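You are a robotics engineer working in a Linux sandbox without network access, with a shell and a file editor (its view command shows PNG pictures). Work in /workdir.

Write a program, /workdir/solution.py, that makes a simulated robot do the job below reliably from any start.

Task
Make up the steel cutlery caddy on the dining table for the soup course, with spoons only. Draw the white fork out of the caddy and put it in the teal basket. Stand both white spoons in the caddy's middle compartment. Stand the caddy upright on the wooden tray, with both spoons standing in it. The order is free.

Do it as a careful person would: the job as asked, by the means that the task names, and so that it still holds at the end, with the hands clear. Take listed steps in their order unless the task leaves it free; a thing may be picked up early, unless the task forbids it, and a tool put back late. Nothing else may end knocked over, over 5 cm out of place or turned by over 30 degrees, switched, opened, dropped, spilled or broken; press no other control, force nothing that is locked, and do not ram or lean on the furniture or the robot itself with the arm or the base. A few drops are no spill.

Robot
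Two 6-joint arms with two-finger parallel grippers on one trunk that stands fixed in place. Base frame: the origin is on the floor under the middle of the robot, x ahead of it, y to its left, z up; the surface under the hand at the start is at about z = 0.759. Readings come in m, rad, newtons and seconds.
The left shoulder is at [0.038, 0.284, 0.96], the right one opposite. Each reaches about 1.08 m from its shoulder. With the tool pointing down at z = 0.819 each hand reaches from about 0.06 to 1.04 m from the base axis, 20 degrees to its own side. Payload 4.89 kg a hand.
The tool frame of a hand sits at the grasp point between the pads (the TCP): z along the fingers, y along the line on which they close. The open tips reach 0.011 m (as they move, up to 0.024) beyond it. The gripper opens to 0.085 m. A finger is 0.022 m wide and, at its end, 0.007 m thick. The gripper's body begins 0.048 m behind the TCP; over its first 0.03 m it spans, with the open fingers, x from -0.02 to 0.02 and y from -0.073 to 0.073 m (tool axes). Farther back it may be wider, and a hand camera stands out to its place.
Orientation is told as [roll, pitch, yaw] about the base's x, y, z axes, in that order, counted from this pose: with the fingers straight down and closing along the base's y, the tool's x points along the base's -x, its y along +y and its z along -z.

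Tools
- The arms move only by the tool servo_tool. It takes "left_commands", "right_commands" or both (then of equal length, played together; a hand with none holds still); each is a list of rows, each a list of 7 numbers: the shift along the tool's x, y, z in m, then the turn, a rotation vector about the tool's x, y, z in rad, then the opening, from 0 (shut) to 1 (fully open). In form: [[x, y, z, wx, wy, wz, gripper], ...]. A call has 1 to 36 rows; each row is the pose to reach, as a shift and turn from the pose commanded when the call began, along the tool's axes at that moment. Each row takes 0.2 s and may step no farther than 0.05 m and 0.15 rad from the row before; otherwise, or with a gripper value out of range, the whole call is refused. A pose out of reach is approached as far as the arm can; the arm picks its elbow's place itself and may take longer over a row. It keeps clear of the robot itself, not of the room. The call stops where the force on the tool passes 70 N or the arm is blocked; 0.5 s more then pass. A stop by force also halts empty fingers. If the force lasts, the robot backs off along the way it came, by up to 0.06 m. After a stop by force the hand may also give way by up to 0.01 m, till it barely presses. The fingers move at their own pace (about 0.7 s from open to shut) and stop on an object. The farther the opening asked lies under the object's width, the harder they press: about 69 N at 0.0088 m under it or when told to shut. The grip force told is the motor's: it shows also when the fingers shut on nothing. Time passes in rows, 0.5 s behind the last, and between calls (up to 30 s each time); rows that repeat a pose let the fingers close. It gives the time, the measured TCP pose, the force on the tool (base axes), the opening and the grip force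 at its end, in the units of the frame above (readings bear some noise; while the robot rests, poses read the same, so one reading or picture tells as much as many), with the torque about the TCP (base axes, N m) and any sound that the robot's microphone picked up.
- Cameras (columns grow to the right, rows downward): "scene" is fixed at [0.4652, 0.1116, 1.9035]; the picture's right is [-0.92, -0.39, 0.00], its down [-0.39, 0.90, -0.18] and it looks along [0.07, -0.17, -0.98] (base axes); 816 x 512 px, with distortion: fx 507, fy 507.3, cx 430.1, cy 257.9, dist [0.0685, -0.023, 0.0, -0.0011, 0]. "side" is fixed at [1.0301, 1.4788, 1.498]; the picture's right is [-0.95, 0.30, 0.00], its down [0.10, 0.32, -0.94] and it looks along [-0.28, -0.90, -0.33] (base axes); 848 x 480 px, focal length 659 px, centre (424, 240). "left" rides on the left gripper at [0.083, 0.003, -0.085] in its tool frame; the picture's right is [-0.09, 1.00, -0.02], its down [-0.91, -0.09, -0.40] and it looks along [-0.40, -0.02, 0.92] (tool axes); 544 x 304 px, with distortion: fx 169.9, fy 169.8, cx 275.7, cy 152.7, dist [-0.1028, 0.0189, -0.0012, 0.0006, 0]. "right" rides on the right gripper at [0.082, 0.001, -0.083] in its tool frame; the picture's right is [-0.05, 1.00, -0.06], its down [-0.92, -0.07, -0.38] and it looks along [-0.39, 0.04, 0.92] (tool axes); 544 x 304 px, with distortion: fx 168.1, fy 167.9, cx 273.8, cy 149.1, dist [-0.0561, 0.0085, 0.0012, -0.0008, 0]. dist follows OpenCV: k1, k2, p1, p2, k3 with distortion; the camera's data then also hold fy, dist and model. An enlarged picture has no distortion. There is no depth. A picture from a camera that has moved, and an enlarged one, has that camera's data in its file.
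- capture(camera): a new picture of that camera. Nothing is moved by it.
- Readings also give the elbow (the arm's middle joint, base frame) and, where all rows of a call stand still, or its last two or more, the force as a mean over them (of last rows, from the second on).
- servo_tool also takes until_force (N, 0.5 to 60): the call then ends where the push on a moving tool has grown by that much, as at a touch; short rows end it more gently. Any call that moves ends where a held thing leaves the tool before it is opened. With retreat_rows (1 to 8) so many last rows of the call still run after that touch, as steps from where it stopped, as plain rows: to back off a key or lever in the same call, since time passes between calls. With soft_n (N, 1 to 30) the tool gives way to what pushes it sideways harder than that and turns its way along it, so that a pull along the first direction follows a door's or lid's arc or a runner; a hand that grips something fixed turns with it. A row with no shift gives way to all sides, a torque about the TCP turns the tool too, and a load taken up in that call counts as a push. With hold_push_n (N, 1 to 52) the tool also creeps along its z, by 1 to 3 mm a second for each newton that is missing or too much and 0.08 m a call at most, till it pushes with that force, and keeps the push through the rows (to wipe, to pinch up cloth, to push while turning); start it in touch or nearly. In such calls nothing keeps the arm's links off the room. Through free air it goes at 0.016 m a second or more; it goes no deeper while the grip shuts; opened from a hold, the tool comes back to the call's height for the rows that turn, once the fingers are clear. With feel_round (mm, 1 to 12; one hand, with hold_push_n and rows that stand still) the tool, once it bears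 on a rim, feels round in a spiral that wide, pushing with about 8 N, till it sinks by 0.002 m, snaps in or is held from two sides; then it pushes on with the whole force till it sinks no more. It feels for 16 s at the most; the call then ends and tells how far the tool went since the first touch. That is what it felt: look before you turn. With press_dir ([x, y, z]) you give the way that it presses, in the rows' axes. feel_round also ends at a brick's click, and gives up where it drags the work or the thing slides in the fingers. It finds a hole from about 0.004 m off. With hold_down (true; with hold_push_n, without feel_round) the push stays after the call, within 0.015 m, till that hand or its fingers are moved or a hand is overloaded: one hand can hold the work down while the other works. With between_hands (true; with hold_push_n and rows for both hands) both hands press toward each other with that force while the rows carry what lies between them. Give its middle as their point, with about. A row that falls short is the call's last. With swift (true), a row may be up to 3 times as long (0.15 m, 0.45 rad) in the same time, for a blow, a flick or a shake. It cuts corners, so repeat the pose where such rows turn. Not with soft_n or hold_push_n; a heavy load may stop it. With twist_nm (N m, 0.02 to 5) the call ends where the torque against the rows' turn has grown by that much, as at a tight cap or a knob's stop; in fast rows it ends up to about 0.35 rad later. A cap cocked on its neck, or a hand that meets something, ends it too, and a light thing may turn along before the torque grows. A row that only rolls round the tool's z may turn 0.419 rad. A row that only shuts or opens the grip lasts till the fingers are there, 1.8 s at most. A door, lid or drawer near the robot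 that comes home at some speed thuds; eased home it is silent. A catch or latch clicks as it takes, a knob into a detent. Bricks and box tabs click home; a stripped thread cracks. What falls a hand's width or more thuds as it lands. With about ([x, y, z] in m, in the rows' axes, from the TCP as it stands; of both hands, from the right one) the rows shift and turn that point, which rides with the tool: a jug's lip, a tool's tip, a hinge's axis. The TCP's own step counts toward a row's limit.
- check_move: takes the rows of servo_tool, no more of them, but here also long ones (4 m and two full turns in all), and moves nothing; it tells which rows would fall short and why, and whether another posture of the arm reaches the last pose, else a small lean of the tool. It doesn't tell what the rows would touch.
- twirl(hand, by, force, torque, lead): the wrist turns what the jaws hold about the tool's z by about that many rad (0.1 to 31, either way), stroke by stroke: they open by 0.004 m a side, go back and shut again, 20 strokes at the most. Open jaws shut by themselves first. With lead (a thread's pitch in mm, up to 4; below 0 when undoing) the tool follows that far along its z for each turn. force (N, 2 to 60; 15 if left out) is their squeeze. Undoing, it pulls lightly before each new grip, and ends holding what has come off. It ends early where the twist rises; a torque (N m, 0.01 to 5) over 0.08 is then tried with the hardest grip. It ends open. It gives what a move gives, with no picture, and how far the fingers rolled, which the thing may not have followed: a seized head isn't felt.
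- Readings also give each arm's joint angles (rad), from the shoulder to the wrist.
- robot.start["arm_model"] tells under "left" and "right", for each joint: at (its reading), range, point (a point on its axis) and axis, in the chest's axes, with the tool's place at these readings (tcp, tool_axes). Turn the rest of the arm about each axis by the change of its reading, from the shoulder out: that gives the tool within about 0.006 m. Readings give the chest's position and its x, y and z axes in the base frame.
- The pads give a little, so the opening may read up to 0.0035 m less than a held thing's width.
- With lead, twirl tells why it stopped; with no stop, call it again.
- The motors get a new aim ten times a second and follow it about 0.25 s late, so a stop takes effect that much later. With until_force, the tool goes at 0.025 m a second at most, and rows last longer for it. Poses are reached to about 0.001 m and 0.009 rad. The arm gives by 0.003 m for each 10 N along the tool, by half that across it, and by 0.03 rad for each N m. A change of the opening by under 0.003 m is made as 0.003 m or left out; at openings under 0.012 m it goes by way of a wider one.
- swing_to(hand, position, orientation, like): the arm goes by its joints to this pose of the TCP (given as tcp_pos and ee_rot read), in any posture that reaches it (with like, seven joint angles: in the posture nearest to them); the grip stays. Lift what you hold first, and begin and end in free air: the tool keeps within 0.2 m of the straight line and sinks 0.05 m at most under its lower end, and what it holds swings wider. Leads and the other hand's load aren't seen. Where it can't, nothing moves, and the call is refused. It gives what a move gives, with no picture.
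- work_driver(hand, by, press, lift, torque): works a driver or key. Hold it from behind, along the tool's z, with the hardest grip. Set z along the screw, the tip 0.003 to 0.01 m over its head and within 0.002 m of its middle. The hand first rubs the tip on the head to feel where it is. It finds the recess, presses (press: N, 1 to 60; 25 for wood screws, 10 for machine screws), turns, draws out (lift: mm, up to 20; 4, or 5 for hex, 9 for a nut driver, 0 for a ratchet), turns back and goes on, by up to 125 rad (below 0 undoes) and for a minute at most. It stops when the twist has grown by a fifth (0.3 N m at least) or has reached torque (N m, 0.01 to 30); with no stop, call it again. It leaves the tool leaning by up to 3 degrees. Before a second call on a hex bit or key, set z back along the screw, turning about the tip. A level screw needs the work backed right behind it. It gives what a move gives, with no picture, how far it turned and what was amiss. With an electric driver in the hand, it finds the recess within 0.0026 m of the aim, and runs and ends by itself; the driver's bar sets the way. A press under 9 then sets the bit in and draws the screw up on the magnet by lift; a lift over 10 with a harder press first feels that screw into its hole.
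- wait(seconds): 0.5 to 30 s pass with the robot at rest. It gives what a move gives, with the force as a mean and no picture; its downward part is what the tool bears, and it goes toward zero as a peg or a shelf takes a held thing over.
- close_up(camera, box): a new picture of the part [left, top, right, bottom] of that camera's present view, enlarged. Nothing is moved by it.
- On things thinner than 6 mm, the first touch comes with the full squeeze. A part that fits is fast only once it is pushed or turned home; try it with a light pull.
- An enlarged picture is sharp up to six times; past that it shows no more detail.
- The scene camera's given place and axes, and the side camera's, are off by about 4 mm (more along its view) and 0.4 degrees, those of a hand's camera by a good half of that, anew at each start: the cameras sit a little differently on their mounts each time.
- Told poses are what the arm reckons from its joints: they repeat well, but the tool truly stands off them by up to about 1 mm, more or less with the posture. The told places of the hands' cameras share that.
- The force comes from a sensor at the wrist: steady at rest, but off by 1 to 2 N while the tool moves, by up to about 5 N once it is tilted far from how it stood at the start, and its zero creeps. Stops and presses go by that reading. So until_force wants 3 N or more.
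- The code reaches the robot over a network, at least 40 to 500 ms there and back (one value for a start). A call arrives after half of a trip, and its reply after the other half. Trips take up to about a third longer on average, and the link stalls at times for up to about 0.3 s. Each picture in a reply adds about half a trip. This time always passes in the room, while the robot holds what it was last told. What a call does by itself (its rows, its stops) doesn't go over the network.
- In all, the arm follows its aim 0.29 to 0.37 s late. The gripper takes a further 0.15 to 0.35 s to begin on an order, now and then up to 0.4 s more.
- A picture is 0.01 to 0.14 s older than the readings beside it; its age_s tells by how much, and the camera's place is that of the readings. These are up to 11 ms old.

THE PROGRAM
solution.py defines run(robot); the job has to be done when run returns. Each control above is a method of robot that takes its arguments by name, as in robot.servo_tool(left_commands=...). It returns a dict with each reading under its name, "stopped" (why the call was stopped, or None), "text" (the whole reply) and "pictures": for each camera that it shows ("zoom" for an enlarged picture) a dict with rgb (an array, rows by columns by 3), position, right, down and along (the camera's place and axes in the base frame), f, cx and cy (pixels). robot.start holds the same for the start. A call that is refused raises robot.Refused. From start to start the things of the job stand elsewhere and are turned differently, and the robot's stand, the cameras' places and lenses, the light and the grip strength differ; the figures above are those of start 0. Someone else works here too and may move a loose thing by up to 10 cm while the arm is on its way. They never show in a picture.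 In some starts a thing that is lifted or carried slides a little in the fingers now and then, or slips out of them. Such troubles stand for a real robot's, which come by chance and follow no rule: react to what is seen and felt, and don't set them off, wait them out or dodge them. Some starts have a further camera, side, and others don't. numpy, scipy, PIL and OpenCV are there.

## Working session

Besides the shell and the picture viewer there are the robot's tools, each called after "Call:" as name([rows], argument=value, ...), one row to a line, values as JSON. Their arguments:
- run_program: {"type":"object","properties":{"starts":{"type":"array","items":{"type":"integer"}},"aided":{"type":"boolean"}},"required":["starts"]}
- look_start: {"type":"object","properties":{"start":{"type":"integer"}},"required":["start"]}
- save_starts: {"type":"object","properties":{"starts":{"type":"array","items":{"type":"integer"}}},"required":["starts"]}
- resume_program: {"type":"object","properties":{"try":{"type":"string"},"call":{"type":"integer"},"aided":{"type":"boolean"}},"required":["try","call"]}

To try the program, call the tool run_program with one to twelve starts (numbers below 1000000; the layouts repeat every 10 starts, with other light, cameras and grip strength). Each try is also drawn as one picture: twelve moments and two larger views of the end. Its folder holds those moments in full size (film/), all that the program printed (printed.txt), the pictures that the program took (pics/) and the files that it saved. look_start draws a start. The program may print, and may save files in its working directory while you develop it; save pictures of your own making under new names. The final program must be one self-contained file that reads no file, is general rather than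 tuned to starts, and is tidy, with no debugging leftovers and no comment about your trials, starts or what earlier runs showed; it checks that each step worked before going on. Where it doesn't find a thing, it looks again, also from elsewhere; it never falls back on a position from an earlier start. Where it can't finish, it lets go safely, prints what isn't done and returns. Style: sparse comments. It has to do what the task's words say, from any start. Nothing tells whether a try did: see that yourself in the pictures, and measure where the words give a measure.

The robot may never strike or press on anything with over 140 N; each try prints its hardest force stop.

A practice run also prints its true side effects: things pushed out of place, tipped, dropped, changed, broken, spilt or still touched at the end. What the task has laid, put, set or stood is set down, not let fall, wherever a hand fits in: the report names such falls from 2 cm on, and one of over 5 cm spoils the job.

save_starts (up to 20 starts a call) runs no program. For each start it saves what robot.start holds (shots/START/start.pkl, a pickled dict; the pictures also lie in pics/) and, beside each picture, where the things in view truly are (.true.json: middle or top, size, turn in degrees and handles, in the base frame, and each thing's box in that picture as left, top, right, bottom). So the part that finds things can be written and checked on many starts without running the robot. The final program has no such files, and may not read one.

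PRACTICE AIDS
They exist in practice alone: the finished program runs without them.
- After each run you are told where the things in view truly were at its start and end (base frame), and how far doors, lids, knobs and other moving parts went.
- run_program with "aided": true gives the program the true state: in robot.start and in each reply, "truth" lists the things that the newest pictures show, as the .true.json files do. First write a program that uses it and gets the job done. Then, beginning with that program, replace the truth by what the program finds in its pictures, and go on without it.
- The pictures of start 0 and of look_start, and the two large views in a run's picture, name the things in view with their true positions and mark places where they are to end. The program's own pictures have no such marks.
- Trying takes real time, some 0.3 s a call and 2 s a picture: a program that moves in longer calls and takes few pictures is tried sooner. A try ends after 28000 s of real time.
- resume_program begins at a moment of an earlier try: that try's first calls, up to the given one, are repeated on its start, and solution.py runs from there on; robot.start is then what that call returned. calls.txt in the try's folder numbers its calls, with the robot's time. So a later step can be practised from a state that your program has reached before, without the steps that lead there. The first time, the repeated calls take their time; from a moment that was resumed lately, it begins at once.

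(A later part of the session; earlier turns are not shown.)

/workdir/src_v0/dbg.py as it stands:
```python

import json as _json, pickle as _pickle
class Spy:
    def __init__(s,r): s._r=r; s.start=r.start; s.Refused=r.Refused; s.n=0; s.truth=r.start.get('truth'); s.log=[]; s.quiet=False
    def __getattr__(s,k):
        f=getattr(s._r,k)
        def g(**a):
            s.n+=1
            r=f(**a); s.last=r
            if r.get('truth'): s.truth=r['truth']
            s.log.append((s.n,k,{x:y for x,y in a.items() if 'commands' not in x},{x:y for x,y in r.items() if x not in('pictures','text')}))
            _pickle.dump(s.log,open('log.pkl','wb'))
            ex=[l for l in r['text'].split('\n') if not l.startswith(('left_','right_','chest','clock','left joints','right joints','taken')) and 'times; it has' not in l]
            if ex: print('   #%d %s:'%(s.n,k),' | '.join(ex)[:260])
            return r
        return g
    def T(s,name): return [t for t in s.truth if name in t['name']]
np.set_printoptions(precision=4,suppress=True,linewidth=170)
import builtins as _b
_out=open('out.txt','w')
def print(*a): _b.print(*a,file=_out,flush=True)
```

```bash
cd /workdir && ls && wc -l src/*.py && cat build.sh && grep -c "leant on" runs/*/out.txt 2>/dev/null | grep -v ":0"
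```

```text
__pycache__
build.sh
ed.py
endv.py
ih.py
mont.py
pf.py
pics
pv.py
rep.py
runs
shots
show.sh
solution.py
sp.py
src
src_v0
src_v1
src_v2
src_v3
start0
t1.py
t10.py
t11.py
t12.py
t13.py
t14.py
t15.py
t16.py
t17.py
t18.py
t19.py
t2.py
t20.py
t21.py
t3.py
t4.py
t4all.sh
t5.py
t6.py
t7.py
t8.py
t9.py
truth.py
util.py
v
w.py
   149 src/arm.py
    54 src/dbg.py
    28 src/e1.py
    60 src/e2.py
    66 src/e3.py
    38 src/e4.py
    23 src/e5.py
    57 src/e6.py
    17 src/e7.py
    19 src/e8.py
    10 src/e9.py
   260 src/find.py
    88 src/head.py
   536 src/job.py
   232 src/plan.py
   304 src/things.py
   209 src/view.py
  2150 total
#!/bin/sh
cd /workdir; cat src/head.py src/things.py src/view.py src/find.py src/arm.py src/plan.py src/job.py src/dbg.py $@ > solution.py; python3 -m py_compile solution.py
runs/020_start153/out.txt:7
runs/020_start154/out.txt:4
```

```bash
cd /workdir && cat src/head.py src/things.py src/arm.py
```

```text
"""Make up the cutlery caddy: fork into the basket, spoons into the middle compartment, caddy onto the tray."""
import functools
import heapq
import itertools
from collections import Counter, namedtuple

import cv2
import numpy as np
from scipy.spatial.transform import Rotation

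UP = np.array([0.0, 0.0, 1.0])
FINGERS_DOWN = np.diag([-1.0, 1.0, -1.0])
FULL_OPEN = 0.085
TABLE_HEIGHT = 0.76
IN_REACH = ((0.12, -0.75), (1.4, 0.75))
rad = np.radians


class Setback(Exception):
    """A step did not work out; the table has to be looked over again."""


# ---------------------------------------------------------------- geometry

def unit(v):
    return v / (np.linalg.norm(v, axis=-1, keepdims=True) + 1e-12)


def turn(vector):
    return cv2.Rodrigues(np.asarray(vector, float))[0]


def turn_vector(matrix):
    return Rotation.from_matrix(matrix).as_rotvec()


def wrap(angle):
    return (angle + np.pi) % (2 * np.pi) - np.pi


def heading(angle):
    return np.array([np.cos(angle), np.sin(angle), 0.0])


def pose(position=(0, 0, 0), axes=np.eye(3)):
    out = np.eye(4)
    out[:3, :3], out[:3, 3] = axes, position
    return out


def flat_pose(x, y, z, yaw):
    return pose((x, y, z), turn(UP * yaw))


def reared(degrees):
    return pose(axes=turn((0, -rad(degrees), 0)))


def yaw_of(frame):
    return np.arctan2(frame[1, 0], frame[0, 0])


def inverse(frame):
    return pose(-frame[:3, 3] @ frame[:3, :3], frame[:3, :3].T)


def apply(frame, points):
    return np.asarray(points) @ frame[:3, :3].T + frame[:3, 3]


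def shifted(frame, shift):
    return pose(frame[:3, 3] + shift, frame[:3, :3])


def backed(tool, distance):
    return shifted(tool, -distance * tool[:3, 2])


def tool_axes(yaw, lean=(0, 0, 0)):
    return turn(UP * yaw) @ turn(lean) @ FINGERS_DOWN


def yaw_and_lean(axes):
    hinge = np.array([axes[1, 2], -axes[0, 2], 0.0])
    lean = unit(hinge) * np.arctan2(np.linalg.norm(hinge), -axes[2, 2])
    yaw = yaw_of(turn(-lean) @ axes @ FINGERS_DOWN)
    return yaw, lean @ turn(UP * yaw)


def chain(start, end, radius, count):
    """Balls (x, y, z, radius) along a line."""
    return np.column_stack([np.linspace(start, end, count), np.full(count, radius)])


def place_balls(frame, balls):
    return np.column_stack([apply(frame, balls[:, :3]), balls[:, 3]])


def lowest(balls):
    return np.min(balls[:, 2] - balls[:, 3])


def gap(thing, balls):
    return np.min(thing.distance(balls[:, :3]) - balls[:, 3])


def beyond(*overhangs):
    """Signed distance to a block, from how far a point lies past each of its faces."""
    overhangs = np.array(overhangs)
    return np.linalg.norm(np.maximum(overhangs, 0), axis=0) + np.minimum(overhangs.max(axis=0), 0)


# ---------------------------------------------------------------- the things

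def brightness(rgb):
    return rgb.mean(axis=-1)


def colour_balance(rgb, more, less):
    return 100 * (rgb[..., more] - rgb[..., less]) / (rgb[..., more] + rgb[..., less] + 12)


class Vessel:
    """An open box. Its frame lies at the middle of its foot, x along its length."""

    SIGNED, CONTRAST = True, 2.0

    def __init__(self, frame, size=None):
        self.frame = frame
        self.size = np.array(self.SIZE if size is None else size)

    def at(self, frame):
        return type(self)(frame, self.size)

    def middle(self):
        return self.frame[:3, 3]

    def upright(self):
        return self.frame[2, 2] > np.cos(rad(6))

    def outside(self, local):
        """How far points of its own frame lie outside its outline, seen from above."""
        half = self.size / 2 - self.CORNER
        return beyond(np.abs(local[..., 0]) - half[0], np.abs(local[..., 1]) - half[1]) - self.CORNER

    def covers(self, points, margin=0.0):
        return self.outside(apply(inverse(self.frame), points)) < margin

    def rim_height(self, local):
        return np.full(len(local), self.size[2])

    def distance(self, points):
        local = apply(inverse(self.frame), points)
        outside = self.outside(local)
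        return beyond(np.abs(outside + self.WALL / 2) - self.WALL / 2, local[:, 2] - self.rim_height(local))

    def rim(self, count=96, inset=0.0):
        """Points round the rim in its own frame, counter-clockwise."""
        half, radius = self.size / 2 - self.CORNER, self.CORNER - inset
        path = np.array([half * np.sign(heading(rad(quarter + 45))) + radius * heading(rad(quarter + step))
                         for quarter in range(0, 360, 90) for step in range(0, 91, 10)])
        points = resample(path, count)
        points[:, 2] = self.rim_height(points)
        return points

    def outline(self, eye):
        """Where its colour ends as seen from the eye: at the rim, or lower on the walls that face the eye."""
        top, low = self.rim(), self.rim(inset=self.LIP)
        low[:, 2] = self.size[2] - self.SKIRT
        along = tangents(top * (1, 1, 0))
        outward = np.cross(along, UP)
        sight = apply(inverse(self.frame), eye) - top
        facing = np.sum(outward * sight, axis=1) / sight[:, 2] > self.LIP / self.SKIRT
        return np.where(facing[:, None], low, top), along

    def corners(self, margin=0.0, low=0.0, high=0.0):
        half = self.size / 2 + margin
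        box = itertools.product((-half[0], half[0]), (-half[1], half[1]), (low, self.size[2] + high))
        return apply(self.frame, list(box))

    def strayed(self, other):
        return np.linalg.norm(self.corners() - self.at(other.frame).corners(), axis=1).max()


class Caddy(Vessel):
    NAME = "caddy"
    SIZE, CORNER, WALL, FLOOR, SKIRT, LIP = (0.184, 0.090, 0.125), 0.022, 0.0045, 0.009, 0.006, 0.0
    DIVIDER, DIVIDER_DROP = 0.0285, 0.012
    BERTH = 0.025

    @staticmethod
    def tint(rgb):
        grey = brightness(rgb)
        return -60 * np.sqrt(np.maximum(grey / np.percentile(grey, 92), 0.12))

    @staticmethod
    def mask(rgb):
        grey = brightness(rgb)
        return grey < 0.2 * np.percentile(grey[::4, ::4], 90)

    def distance(self, points):
        local = apply(inverse(self.frame), points)
        divider = beyond(np.abs(np.abs(local[:, 0]) - self.DIVIDER) - 0.0015, np.abs(local[:, 1]) - self.size[1] / 2,
                         local[:, 2] - self.size[2] + self.DIVIDER_DROP)
        return np.minimum(super().distance(points), divider)

    def compartment(self, local):
        """-1 or 1 for the ends, 0 for the middle."""
        return np.sign(local[..., 0]) * (np.abs(local[..., 0]) > self.DIVIDER)

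    def shows(self, local, eye):
        """Whether points of its own frame can be seen from the eye, past its walls and dividers."""
        sight = apply(inverse(self.frame), eye) - local
        sight = sight / sight[..., 2:]
        depth = self.size[2] - local[..., 2:]
        through_rim = (depth[..., 0] < 0) | (self.outside(local + sight * depth) < -self.WALL)
        over_dividers = local + sight * np.maximum(depth - self.DIVIDER_DROP, 0)
        return through_rim & (self.compartment(over_dividers) == self.compartment(local))

    def balls(self):
        ring = self.rim(48, 0.005)[:, :2]
        return np.array([[*p, z, 0.005] for z in np.linspace(0.005, self.size[2] - 0.005, 4) for p in ring])


class Basket(Vessel):
    NAME = "basket"
    SIZE, CORNER, WALL, FLOOR, SKIRT, LIP = (0.208, 0.128, 0.115), 0.019, 0.0065, 0.004, 0.112, 0.004

    @staticmethod
    def tint(rgb):
        return np.clip(colour_balance(rgb, 1, 0), 0, 32)

    @staticmethod
    def mask(rgb):
        return (Basket.tint(rgb) > 14) & (rgb[..., 2] > 0.8 * rgb[..., 1]) & (rgb[..., 2] < 1.55 * rgb[..., 1])


class Tray(Vessel):
    NAME = "tray"
    SIZE, CORNER, WALL, FLOOR, SKIRT, LIP = (0.46, 0.305, 0.04), 0.002, 0.011, 0.009, 0.04, 0.0
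    HANDLE = 0.018

    @staticmethod
    def tint(rgb):
        return np.clip(colour_balance(rgb, 0, 2), 0, 24)

    @staticmethod
    def mask(rgb):
        return Tray.tint(rgb) > 16

    def rim_height(self, local):
        at_end = np.abs(local[:, 0]) > self.size[0] / 2 - 0.05
        return self.size[2] + self.HANDLE * at_end * np.clip((self.size[1] / 2 - np.abs(local[:, 1])) / 0.07, 0, 1)


def resample(path, count):
    """Evenly spaced points on a closed path."""
    path = np.vstack([path, path[:1]])
    length = np.concatenate([[0], np.cumsum(np.linalg.norm(np.diff(path, axis=0), axis=1))])
    marks = np.linspace(0, length[-1], count, endpoint=False)
    return np.column_stack([np.interp(marks, length, column) for column in path.T])


def tangents(path):
    return unit(np.roll(path, -1, axis=0) - np.roll(path, 1, axis=0))


class Piece:
    """A piece of cutlery. Its frame lies under the end of its handle, x towards its head, z out of its hollow side.

    EDGE is half of its outline and ARCH the height of that outline, both in mm from the handle's end.
    """

    SIGNED, CONTRAST = False, 0.3
    BERTH = 0.008
    tint = staticmethod(brightness)

    def __init__(self, frame, match=0.0):
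        self.frame, self.match = frame, match

    def at(self, frame):
        return type(self)(frame, self.match)

    @classmethod
    def spine(cls, along):
        along = np.asarray(along)
        return np.stack([along, 0 * along, np.interp(along, *np.transpose(cls.ARCH) / 1000)], axis=-1)

    @classmethod
    def width(cls, along):
        edge = np.array(cls.EDGE) / 1000
        return 2 * np.interp(along, *edge[:edge[:, 0].argmax() + 1].T)

    @classmethod
    @functools.lru_cache(maxsize=None)
    def outline(cls, count=140):
        half = np.array(cls.EDGE) / 1000
        flat = resample(np.vstack([half, half[::-1] * (1, -1)]), count)
        points = cls.spine(flat[:, 0]) + np.outer(flat[:, 1], (0, 1, 0))
        return points, tangents(points)

    @classmethod
    @functools.lru_cache(maxsize=None)
    def surface(cls):
        """Points spread over its neck and head, and the share of that area for which each stands."""
        along, across = np.repeat(np.linspace(0.08, cls.LENGTH - 0.003, 15), 4), np.tile((-0.4, -0.13, 0.13, 0.4), 15)
        width = cls.width(along)
        return cls.spine(along) + np.outer(across * width, (0, 1, 0)), width / width.sum()

    @classmethod
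    @functools.lru_cache(maxsize=None)
    def balls(cls):
        keel = chain((cls.HEAD - 0.008, 0, 0.0015), (cls.HEAD + 0.008, 0, 0.0015), 0.0012, 4)
        return np.vstack([np.column_stack([cls.outline(70)[0], np.full(70, 0.0012)]), keel])

    @classmethod
    def face_down(cls):
        """Its frame when it lies hollow side down, in the frame that it has hollow side up."""
        axes = turn((0, cls.FACE_DOWN_SLOPE, 0)) @ np.diag([1.0, -1.0, -1.0])
        return pose((0, 0, 0.0012 - (cls.outline()[0] @ axes[2]).min()), axes)

    @classmethod
    def faces(cls):
        return np.eye(4), cls.face_down()

    def lying_face(self):
        return self.faces()[int(self.frame[2, 2] < 0)]

    def room_under(self, along):
        return apply(self.lying_face(), self.spine(along))[2]

    def point(self, along):
        return apply(self.frame, self.spine(along))

    def middle(self):
        return self.point(self.LENGTH / 2)

    def points(self, count=40):
        return apply(self.frame, self.outline(count)[0])

    def strayed(self, other):
        return np.linalg.norm(self.points() - other.points(), axis=1).max()

    def distance(self, points):
        local = apply(inverse(self.frame), points)
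        along = np.clip(local[:, 0], 0, self.LENGTH)
        off = np.abs(local - self.spine(along))
        return beyond(off[:, 0], off[:, 1] - self.width(along) / 2, off[:, 2] - 0.0015)


class Spoon(Piece):
    NAME = "spoon"
    LENGTH, HEAD, FACE_DOWN_SLOPE = 0.157, 0.130, -0.02
    EDGE = ((0, 0), (1.5, 3.5), (4, 5.4), (8, 6.3), (15, 6.4), (35, 6), (60, 5), (85, 3.9), (98, 4), (103, 4.7),
            (107, 7.5), (112, 12), (116, 14.3), (120, 15.8), (125, 16.8), (130, 17.1), (138, 16.2), (146, 13),
            (153, 7.8), (156, 3.5), (157, 0))
    ARCH = ((0, 1.2), (16, 2), (41, 4.8), (66, 7.9), (85, 9.6), (97, 9.7), (106, 9.1), (130, 10), (157, 11.1))


class Fork(Piece):
    NAME = "fork"
    LENGTH, HEAD, FACE_DOWN_SLOPE = 0.164, 0.130, -0.088
    EDGE = ((0, 0), (1.5, 3.8), (4, 5.7), (9, 6.6), (15, 6.7), (35, 6.2), (60, 5), (85, 3.7), (95, 3.7), (103, 4.6),
            (108, 7.2), (114, 10.2), (121, 11.9), (130, 12.3), (140, 11.7), (152, 10.7), (164, 8.7), (150, 7.2),
            (128, 7.3), (128, 5.6), (150, 4.8), (164, 2.8), (150, 1.1), (128, 0.8))
    ARCH = ((0, 1.8), (30, 3.7), (60, 7.3), (85, 9.4), (97, 9.1), (105, 6.4), (118, 4), (128, 3.4), (140, 3.6),
            (153, 5.8), (164, 10.7))


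def tip_reach(opening):
    """How far the finger tips stand out beyond the TCP."""
    return np.sqrt(0.057 ** 2 - (opening / 2 - 0.006) ** 2) - 0.033


@functools.lru_cache(maxsize=None)
def hand_balls(opening):
    """The gripper and its camera as balls in the tool frame."""
    half, tip = opening / 2, tip_reach(opening)
    knuckle = [np.interp(opening, (0, 0.035, 0.085), v) for v in ((0.056, 0.061, 0.063), (-0.064, -0.073, -0.088))]
    finger = [chain((x, half + 0.0035, tip - inset), (x, half + 0.0035, tip - 0.036), 0.0035, 8)
              for x, inset in ((0.0025, 0.0035), (0.0075, 0.004))]
    finger += [chain((0.01, half + 0.001, tip - 0.001), (0.01, half + 0.006, tip - 0.001), 0.001, 2),
               chain((0.004, half + 0.009, tip - 0.011), (0.004, half + 0.009, tip - 0.04), 0.0045, 6),
               chain((0.007, half + 0.009, tip - 0.041), (0.007, half + 0.026, tip - 0.051), 0.006, 5),
               chain((0.01, half + 0.007, tip - 0.052), (0.014, 0.013, -0.077), 0.0065, 7),
               chain((0.009, half + 0.026, tip - 0.051), (0.009, *knuckle), 0.007, 13),
               chain((0, 0.01, -0.064), (0, 0.027, -0.083), 0.015, 3)]
    body = [[*(0.0275 * heading(a) - 0.112 * UP), 0.01] for a in np.arange(0, 6.2, 0.45)]
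    return np.vstack([np.vstack(finger) * (x, y, 1, 1) for x in (1, -1) for y in (1, -1)] + [
        body, chain((0, 0, -0.14), (0, 0, -0.26), 0.041, 7), chain((-0.04, 0, -0.097), (-0.04, 0, -0.107), 0.023, 2),
        chain((0.045, 0, -0.118), (0.065, 0, -0.108), 0.009, 3), [[0.081, 0, -0.1, 0.022]]])


# ---------------------------------------------------------------- arms

class Arm:
    """One arm: its kinematics in the elbow-up posture, its readings and its moves."""

    def __init__(self, robot, name):
        self.robot, self.name = robot, name
        self.side = 1.0 if name == "left" else -1.0
        model = robot.start["arm_model"][name]
        point, normal = np.array(model["point"]), np.array(model["axis"][1])
        in_plane = point - np.outer(point @ normal, normal)
        self.base = point[0] + robot.start["chest position"]
        self.upper = np.linalg.norm(in_plane[3] - in_plane[1])
        self.fore = np.linalg.norm(in_plane[4] - in_plane[3])
        self.offset = (point[5] - point[0]) @ normal
        self.link = abs((point[6] - point[5]) @ model["axis"][5])
        self.length = abs((model["tcp"] - point[5]) @ model["axis"][6])
        self.limits = np.delete(model["range"], 2, axis=0)
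        elbow, outer, knee, _ = self.solve(self.parking())[1]
        self.other_upper_arm = (np.linspace(self.base, elbow, 8) + knee - outer) * (1, -1, 1)
        self.read(robot.start)
        self.opening, self.load = FULL_OPEN, None

    def read(self, reply):
        axes = Rotation.from_euler("xyz", reply[self.name + "_ee_rot"]).as_matrix() @ FINGERS_DOWN
        self.tool = pose(reply[self.name + "_tcp_pos"], axes)
        self.width = reply[self.name + "_width"]
        self.squeeze = reply[self.name + "_grasp_force"]
        self.force = np.array(reply.get(self.name + "_mean force", reply[self.name + "_wrist_force"]))
        self.stopped = reply["stopped"]

    def solve(self, tool):
        """Joint angles and the places of elbow and wrist joints, or None out of reach."""
        along = tool[:3, 2]
        wrist = tool[:3, 3] - self.length * along - self.base
        span = np.hypot(wrist[0], wrist[1])
        if span < abs(self.offset) + 0.08:
            return None
        bearing = np.arctan2(wrist[1], wrist[0]) - np.arcsin(self.offset / span)
        out, normal = heading(bearing), heading(bearing + np.pi / 2)
        pitch = np.arctan2(along @ out, -along[2])
        link = out * np.cos(pitch) + UP * np.sin(pitch)
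        knee = wrist - self.link * link
        reach, rise = knee @ out, knee[2]
        cosine = (reach ** 2 + rise ** 2 - self.upper ** 2 - self.fore ** 2) / (2 * self.upper * self.fore)
        if abs(cosine) >= 1:
            return None
        bend = np.arccos(cosine)
        lift = np.arctan2(reach, rise) - np.arctan2(self.fore * np.sin(bend), self.upper + self.fore * cosine)
        roll = np.arctan2(-link @ tool[:3, 1], -link @ tool[:3, 0])
        angles = np.array([-self.side * bearing, lift, bend, lift + bend + pitch,
                           np.arccos(np.clip(-self.side * along @ normal, -1, 1)), self.side * roll])
        elbow = self.upper * (out * np.sin(lift) + UP * np.cos(lift))
        return angles, self.base + np.array([elbow, knee - self.offset * normal, knee, wrist])

    def slack(self, tool):
        """How far the joints stay from their ends at this pose, in rad; below 0 it is not to be used."""
        solved = self.solve(tool)
        if solved is None:
            return -1.0
        (angles, joints), keep = solved, np.array([0.3, 0.1, 0.25, 0.1, 0.1, 0.04])
        apart = np.linalg.norm(joints[2:, None] - self.other_upper_arm, axis=-1).min()
        return min(*angles - self.limits[:, 0] - keep, *self.limits[:, 1] - keep - angles, 10 * (apart - 0.15))

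    def eased(self, tool):
        """The pose, drawn towards an upright one at half reach as far as it takes to be in reach."""
        middle = self.base + 0.55 * unit((tool[:3, 3] - self.base) * (1, 1, 0))
        line = self.line(tool, pose((*middle[:2], tool[2, 3]), tool_axes(yaw_and_lean(tool[:3, :3])[0])))[0]
        return next((step for step in map(line, np.linspace(0, 0.5, 26)) if self.slack(step) >= 0), tool)

    def line(self, start, goal):
        """The straight way between two poses as a function of 0..1, rolling the way that the wrist can."""
        (yaw0, lean0), (yaw1, lean1) = yaw_and_lean(start[:3, :3]), yaw_and_lean(goal[:3, :3])
        spin = wrap(yaw1 - yaw0)
        first, last = self.solve(start), self.solve(goal)
        if first and last:
            change = last[0] - first[0]
            spin += 2 * np.pi * np.round((self.side * (change[5] - change[0]) - spin) / (2 * np.pi))
        shift = goal[:3, 3] - start[:3, 3]

        def at(t):
            return pose(start[:3, 3] + t * shift, tool_axes(yaw0 + t * spin, lean0 + t * (lean1 - lean0)))
        return at, np.linalg.norm(shift), abs(spin) + np.linalg.norm(lean1 - lean0)

    def commands(self, poses):
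        rows = [np.zeros(7)]
        for step in inverse(self.tool) @ np.array(poses):
            spin = turn_vector(step[:3, :3])
            spin = min(spin, spin - 2 * np.pi * unit(spin), key=lambda same: np.linalg.norm(same - rows[-1][3:6]))
            rows.append(np.array([*step[:3, 3], *spin, self.opening / FULL_OPEN]))
        return {self.name + "_commands": np.array(rows[1:]).tolist()}

    def play(self, poses, **options):
        self.read(self.robot.servo_tool(**self.commands(poses), **options))
        return not self.stopped and self.short_of(poses[-1]) < 0.008

    def move(self, *goals, speed=0.2, spin=0.6, **options):
        """Go through the goals, easing in and out of each call; False where the move was stopped or fell short."""
        legs = [self.line(start, goal) for start, goal in zip((self.tool, *goals), goals)]
        times = np.cumsum([0] + [max(distance / speed, angle / spin, 0.001) for _, distance, angle in legs])
        longest = 6.6 if sum(leg[2] for leg in legs) < 2.8 else min(6.6, 2.8 / spin)
        calls = np.linspace(0, times[-1], int(times[-1] / longest) + 2)
        for begin, end in zip(calls, calls[1:]):
            rows = np.arange(int((end - begin) / 0.2) + 3)
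            pace = np.minimum(np.minimum(rows, rows[::-1]) + 1, 3)
            marks = np.interp(begin + (end - begin) * np.cumsum(pace) / pace.sum(), times, range(len(times))) - 1e-9
            if not self.play([legs[int(mark)][0](mark % 1) for mark in marks], **options):
                return False
        return True

    def feel(self, *goals, force=4.0, speed=0.025):
        return self.move(*goals, speed=speed, spin=0.3, until_force=force)

    def short_of(self, goal):
        return np.linalg.norm(goal[:3, 3] - self.tool[:3, 3])

    def near(self, goal, distance, angle):
        return self.short_of(goal) < distance and self.line(self.tool, goal)[2] < angle

    def can_follow(self, poses):
        """Whether the robot's own check finds this way in reach and clear of its body."""
        picks = np.linspace(0, len(poses) - 1, min(len(poses), 36)).round().astype(int)
        try:
            reply = self.robot.check_move(**self.commands([poses[i] for i in picks]))
        except self.robot.Refused:
            return False
        return "would fall short" not in reply["text"]

    def balls(self, tool, opening):
        """The hand and the links next to it."""
        solved = self.solve(tool)
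        joints = solved[1] if solved else []
        links = [chain(a, b, 0.058, count) for a, b, count in zip(joints, joints[1:], (9, 3, 3))]
        return np.vstack([place_balls(tool, hand_balls(round(opening, 3))), *links])

    def holds(self):
        return self.width > self.opening + 0.0012

    def held(self):
        return self.load.at(self.tool @ self.load.frame)

    def grip(self, opening):
        self.opening = float(np.clip(opening, 0, FULL_OPEN))
        self.play([self.tool] * 4)

    def parking(self):
        return pose((0.36, self.side * 0.62, self.base[2] + 0.2), tool_axes(self.side * 0.6))
```

```bash
cd /workdir && cat src/plan.py
```

```text
# ---------------------------------------------------------------- grasps, places and ways

Grasp = namedtuple("Grasp", "tool width opening cost")
Spot = namedtuple("Spot", "frame cost")
Errand = namedtuple("Errand", "cost arm grasp way heights origin goal spot spots")
SQUEEZE, RELEASE, STANDOFF = 0.0055, 0.004, 0.05
AWKWARD = 7.0
OVER_ALL = 0.19
EMPTY_AT = (OVER_ALL, 0.15)
CARRIED_AT = {None: (0.03, 0.08, 0.145), Basket: (0.14, 0.18), Caddy: (0.14, 0.18), Tray: (0.07, 0.09, 0.145)}


def pinch(piece, face, along, tilt, bite, roll=0.0):
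    """A pinch by the edges in the piece's frame, and the width that it takes.

    The hand tilts towards the head, its camera on the handle's side. The pads end at the given place along the piece
    and reach past it by the bite.
    """
    width = round(piece.width(along - np.array([0, 0.007, 0.014])).max() + 0.001, 4)
    axes = turn((roll, 0, 0)) @ turn((0, tilt, 0)) @ FINGERS_DOWN
    pad_end = axes @ (-0.011, 0, tip_reach(width) - bite / np.cos(tilt))
    return inverse(face) @ pose(apply(face, piece.spine(along)) - pad_end, axes), width


def lying_grasps(piece):
    """Pinches for carrying it head up. The waist is best: there the squeeze can't drive it out of the fingers."""
    grasps, places = [], {0.1: 0.0, 0.095: 0.1, 0.14: 2 * AWKWARD}
    for (along, cost), tilt in itertools.product(places.items(), rad(np.arange(0, 61, 6))):
        room = piece.room_under(along)
        for bite in {room, min(room, 0.007)}:
            tool, width = pinch(piece, piece.lying_face(), along, tilt, bite)
            grasps.append(Grasp(tool, width, width + 0.013, cost + 100 * (room - bite)))
    return grasps


def standing_grasps(piece, deeper):
    grasps, places = [], {0.095: 0.0, 0.1: 0.1, 0.14: 4.0, 0.153: 5.0}
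    for (along, cost), face, tilt, bite, roll in itertools.product(
            places.items(), piece.faces(), rad(np.arange(24, 73, 6)), (0.01, 0.007, 0.005), rad([0, 6, -6, 14, -14])):
        tool, width = pinch(piece, face, along, tilt, bite + deeper, roll)
        cost += 0.00003 / bite ** 2 + 20 * roll ** 2
        grasps += [Grasp(tool, width, width + 0.013, cost), Grasp(tool, width, width + 0.008, cost + 0.4)]
    return grasps


def makeshift_grasps(piece):
    """Pinches anywhere on a lying piece, good enough to move it just above the table."""
    grasps = []
    places = {0.095: 0.0, 0.075: 0.2, 0.05: 0.6, 0.03: 1.0, 0.015: 1.5, 0.14: 1.5}
    for (along, cost), tilt, flip in itertools.product(places.items(), rad([0, 20, 40]), (0, np.pi)):
        tool, width = pinch(piece, piece.lying_face(), along, tilt, piece.room_under(along))
        if piece.frame[2, 2] < 0:
            cost = 20 * abs(along - 0.06)
        grasps.append(Grasp(tool @ pose(axes=turn(UP * flip)), width, width + 0.015, cost + tilt + flip / 5))
    return grasps


def caddy_grasps(caddy):
    """Pinches on a long wall or a divider, in the caddy's frame."""
    wall, top = (caddy.size[1] - caddy.WALL) / 2, caddy.size[2]
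    places = [((x, side * wall, top - 0.008), 0, 0.004) for side in (1, -1) for x in (0, 0.047, -0.047)]
    places += [((side * caddy.DIVIDER, y, top - 0.013), 90, 0.003) for side in (1, -1) for y in (0, 0.014, -0.014)]
    return [Grasp(pose(place, tool_axes(rad(yaw + flip)) @ turn((0, lean, 0))), width, 0.018,
                  20 * np.hypot(*place[:2]) + 15 * abs(np.dot(place, heading(rad(yaw)))) + yaw / 200 + abs(lean))
            for place, yaw, width in places for flip in (0, 180) for lean in rad([0, 15, -15, 30, -30])]


def caddy_spots(caddy, spoon):
    """Frames of a spoon with its handle on the middle compartment's floor and its bowl against a side, or nearly.

    The dividers are the better sides: between them it stays steep even if its handle slides.
    """
    walls, balls, spots = caddy.at(np.eye(4)), spoon.balls(), []
    for yaw, aside, face in itertools.product((0, 90, 180, 270), (-0.018, -0.008, 0.0, 0.008, 0.018), spoon.faces()):
        foot = flat_pose(0, 0, caddy.FLOOR, rad(yaw)) @ pose((-0.012, aside, 0))
        while gap(walls, place_balls(foot @ reared(73) @ face, balls)) > 0.001:
            foot = foot @ pose((0.0005, 0, 0))
        for steeper, short in itertools.product((2, 5, 8), (0.0, 0.005, 0.01)):
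            stance = reared(73 + steeper) @ face
            frame = shifted(foot @ stance, (short - lowest(place_balls(stance, balls))) * UP)
            spots.append(Spot(frame, AWKWARD * bool(yaw % 180) + 0.1 * steeper + 30 * abs(aside) + 300 * short))
    return spots


def basket_spots(basket, fork):
    """Frames of a fork with its handle on the basket's floor; the flatter, the better. Askew, the hand gets deeper."""
    balls, spots = fork.balls(), []
    askew = np.array(list(itertools.product((34, 37), (14, 20, 26), (-0.003, 0.001, 0.005))))
    for (yaw, roll, y), slope, face in itertools.product([(0, 0, 0), *askew, *-askew], range(14, 30, 3), fork.faces()):
        frame = flat_pose(0, 0, 0, rad(yaw)) @ reared(slope) @ pose(axes=turn((rad(roll), 0, 0))) @ face
        points = place_balls(frame, balls)
        low, high = points.min(axis=0), points.max(axis=0)
        x = 0.01 + 0.1 * (1 - np.cos(rad(slope))) - basket.size[0] / 2
        frame[:3, 3] += (x - low[0], y - (low[1] + high[1]) / 2, basket.FLOOR - lowest(points))
        spots += [Spot(flat_pose(0, 0, 0, end) @ frame, 0.3 * (slope - 17)) for end in (0, np.pi)]
    return spots


def tray_spots(tray, caddy):
    """Frames of the caddy well inside the tray's rim: best near its middle, and turned to cross the rim end first."""
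    rim, spots = caddy.rim(24), []
    way_in = np.argmax(np.abs(apply(inverse(tray.frame), caddy.middle()) / tray.size)[:2])
    for x, y, yaw in itertools.product(np.linspace(-0.14, 0.14, 9), np.linspace(-0.072, 0.072, 7), range(0, 360, 30)):
        frame = flat_pose(x, y, tray.FLOOR, rad(yaw))
        room = -tray.outside(apply(frame, rim)).max() - tray.WALL
        if room > 0.016:
            spots.append(Spot(frame, 4 * np.hypot(x, y) + 0.015 / room + frame[way_in, 1] ** 2))
    return spots


def table_spots(space, thing, footprints, wanted):
    """Frames of a thing between the footprints, and so on the table, where one of the wanted holds gets at it."""
    vessels = [other for other in space.things if isinstance(other, Vessel)]
    hull = cv2.convexHull(np.vstack(footprints)[:, :2].astype(np.float32))
    origin = flat_pose(*thing.middle()[:2], space.level, yaw_of(thing.frame))
    lie = pose((-0.08, 0, 0)) @ thing.lying_face() if isinstance(thing, Piece) else np.eye(4)
    spots, steps = [], np.arange(-0.32, 0.33, 0.04)
    for x, y, yaw in itertools.product(steps, steps, rad(np.arange(-180, 180, 30))):
        frame = origin @ flat_pose(x, y, 0, yaw)
        line = apply(frame, np.linspace((-0.08, 0, 0), (0.08, 0, 0), 5))
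        inside = min(cv2.pointPolygonTest(hull, tuple(point[:2]), True) for point in line[::3])
        if inside > -0.01 and not any(vessel.covers(line, 0.04).any() for vessel in vessels):
            effort = min(cost + space.effort(arm, frame @ lie @ grasp.tool, 0.06) for arm, grasp, cost in wanted)
            spots.append(Spot(frame @ lie, 3 * effort + 3 * np.hypot(x, y) + 15 * max(0.45 - line[-1, 0], 0)
                              + 15 * max(0.06 - inside, 0)))
    return sorted((spot for spot in spots if np.isfinite(spot.cost)), key=lambda spot: spot.cost)[:80]


def carried(load, start, goal):
    """Both poses with the lean in which the load is carried: the one in which a piece hangs more steeply."""
    steeper = start if (start @ load.frame)[2, 0] > (goal @ load.frame)[2, 0] + 0.2 else goal
    lean = yaw_and_lean(steeper[:3, :3])[1]
    return [pose(tool[:3, 3], tool_axes(yaw_and_lean(tool[:3, :3])[0], lean)) for tool in (start, goal)]


def cheapest_first(options, further_cost):
    """The options (cost, ...) in the order of their whole cost, which is worked out only as far as needed."""
    priced = []
    for number, (cost, *option) in enumerate(sorted(options, key=lambda option: option[0])):
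        while priced and priced[0][0] <= cost:
            yield heapq.heappop(priced)[::2]
        cost += further_cost(*option)
        if np.isfinite(cost):
            heapq.heappush(priced, (cost, number, option))
    yield from (entry[::2] for entry in sorted(priced))


class Space:
    """The table and the things on it that an arm has to keep clear of."""

    def __init__(self, level, things):
        self.level, self.things = level, things

    def gaps(self, balls):
        return np.array([gap(thing, balls) for thing in self.things] or [1.0])

    def tightness(self, balls):
        gaps = self.gaps(balls)
        return np.sum(0.004 / (0.001 + gaps)) if gaps.min() > 0 else np.inf

    def effort(self, arm, tool, opening):
        """How awkward it is for the hand to get to this pose and away again; infinite where it can't."""
        lean = np.arccos(np.clip(-tool[2, 2], -1, 1))
        if lean > rad(62) or arm.slack(tool) < 0:
            return np.inf
        slack = min(arm.slack(tool), arm.slack(shifted(backed(tool, STANDOFF), 0.05 * UP)))
        balls = arm.balls(tool, opening)
        tightness = self.tightness(balls)
        if slack < 0 or np.isinf(tightness) or lowest(balls) < self.level - 0.003:
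            return np.inf
        near = balls[balls[:, 2] - balls[:, 3] < self.level + OVER_ALL]
        swept = [near + (*step * way, 0) for way in (UP, -tool[:3, 2]) for step in (0.012, 0.028, STANDOFF)]
        if self.gaps(np.vstack(swept)).min() < 0:
            return np.inf
        return tightness + 0.5 * np.exp(-slack / 0.15) + 0.35 * lean ** 4

    def raised(self, tool, opening, load, height):
        """The pose lifted until the hand and its load are that high over the table."""
        low = lowest(place_balls(tool, hand_balls(round(opening, 3))))
        if load is not None:
            low = min(low, lowest(place_balls(tool @ load.frame, load.balls())))
        return shifted(tool, UP * max(self.level + height - low, 0))

    def centred(self, arm, tool):
        """The pose shifted by a few millimetres to where the hand and its load have the most room on their way down."""
        hand, load = arm.balls(tool, arm.width), place_balls(tool @ arm.load.frame, arm.load.balls())
        balls = np.vstack([hand + (0, 0, up, 0) for up in (0, 0.012, 0.028)] + [load - (0, 0, 0, 0.002)])
        shifts = [np.array([x, y, 0, 0]) for x, y in itertools.product(np.linspace(-0.006, 0.006, 9), repeat=2)]
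        best = max(shifts, key=lambda shift: min(*self.gaps(balls + shift), 0.007) - 0.15 * np.linalg.norm(shift))
        return shifted(tool, best[:3])

    def descents(self, arm, hanging, end):
        """Ways straight down that turn the load into its lie; the lower over the ground, the better."""
        line, ground = arm.line(hanging, end)[0], lowest(place_balls(end @ arm.load.frame, arm.load.balls())) - self.level
        for over in (0.015, 0.03, 0.06, 0.135):
            down = [self.raised(line(t), arm.width, arm.load, ground + over - 0.009 * t) for t in np.linspace(0, 1, 9)]
            gaps = [self.gaps(arm.balls(tool, arm.width)).min() for tool in down]
            if min(gaps) > min(gaps[-1] - 0.001, 0.002):
                yield down

    def passable(self, arm, tool, opening, load):
        if arm.slack(tool) < -0.02 or self.gaps(arm.balls(tool, opening)).min() < 0.01:
            return False
        return load is None or self.gaps(place_balls(tool @ load.frame, load.balls())).min() > load.BERTH

    def ways(self, arm, start, goal, opening, load=None, heights=EMPTY_AT):
        """Clear ways from above the start to above the goal."""
        if isinstance(load, Caddy):
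            yield from self.arcs(arm, start, goal, opening, load, heights[:1], turned_by=0.3)
        if load is not None:
            yield from self.arcs(arm, *carried(load, start, goal), opening, load, heights)
        yield from self.arcs(arm, start, goal, opening, load, heights)

    def arcs(self, arm, start, goal, opening, load, heights, turned_by=1.0):
        """The lowest and straightest come first, but a spoon goes round the basket if it can."""
        line, distance, angle = arm.line(start, goal)
        steps = np.linspace(0, 1, 2 + int(max(distance / 0.04, angle / 0.25 / turned_by)))
        straight = [pose(line(t)[:3, 3], line(min(t / turned_by, 1))[:3, :3]) for t in steps]
        aside = np.outer(np.sin(np.pi * steps), unit(np.cross(goal[:3, 3] - start[:3, 3], UP)) * min(distance, 0.3))
        shunned = [thing for thing in self.things if isinstance(thing, Basket) and isinstance(load, Spoon)]
        last_resorts = []
        for height, bulge in itertools.product(heights, (0, 0.2, -0.2, 0.4, -0.4, 0.7, -0.7)):
            way = [self.raised(tool, opening, load, height) for tool in map(shifted, straight, bulge * aside)]
            if all(self.passable(arm, tool, opening, load) for tool in way[:0:-1]):
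                risky = any(thing.covers(tool[:3, 3], 0.02) for thing in shunned for tool in way[2:-2])
                if risky or (load is not None and abs(bulge) > 0.5):
                    last_resorts.append(way)
                else:
                    yield way
        yield from last_resorts
```

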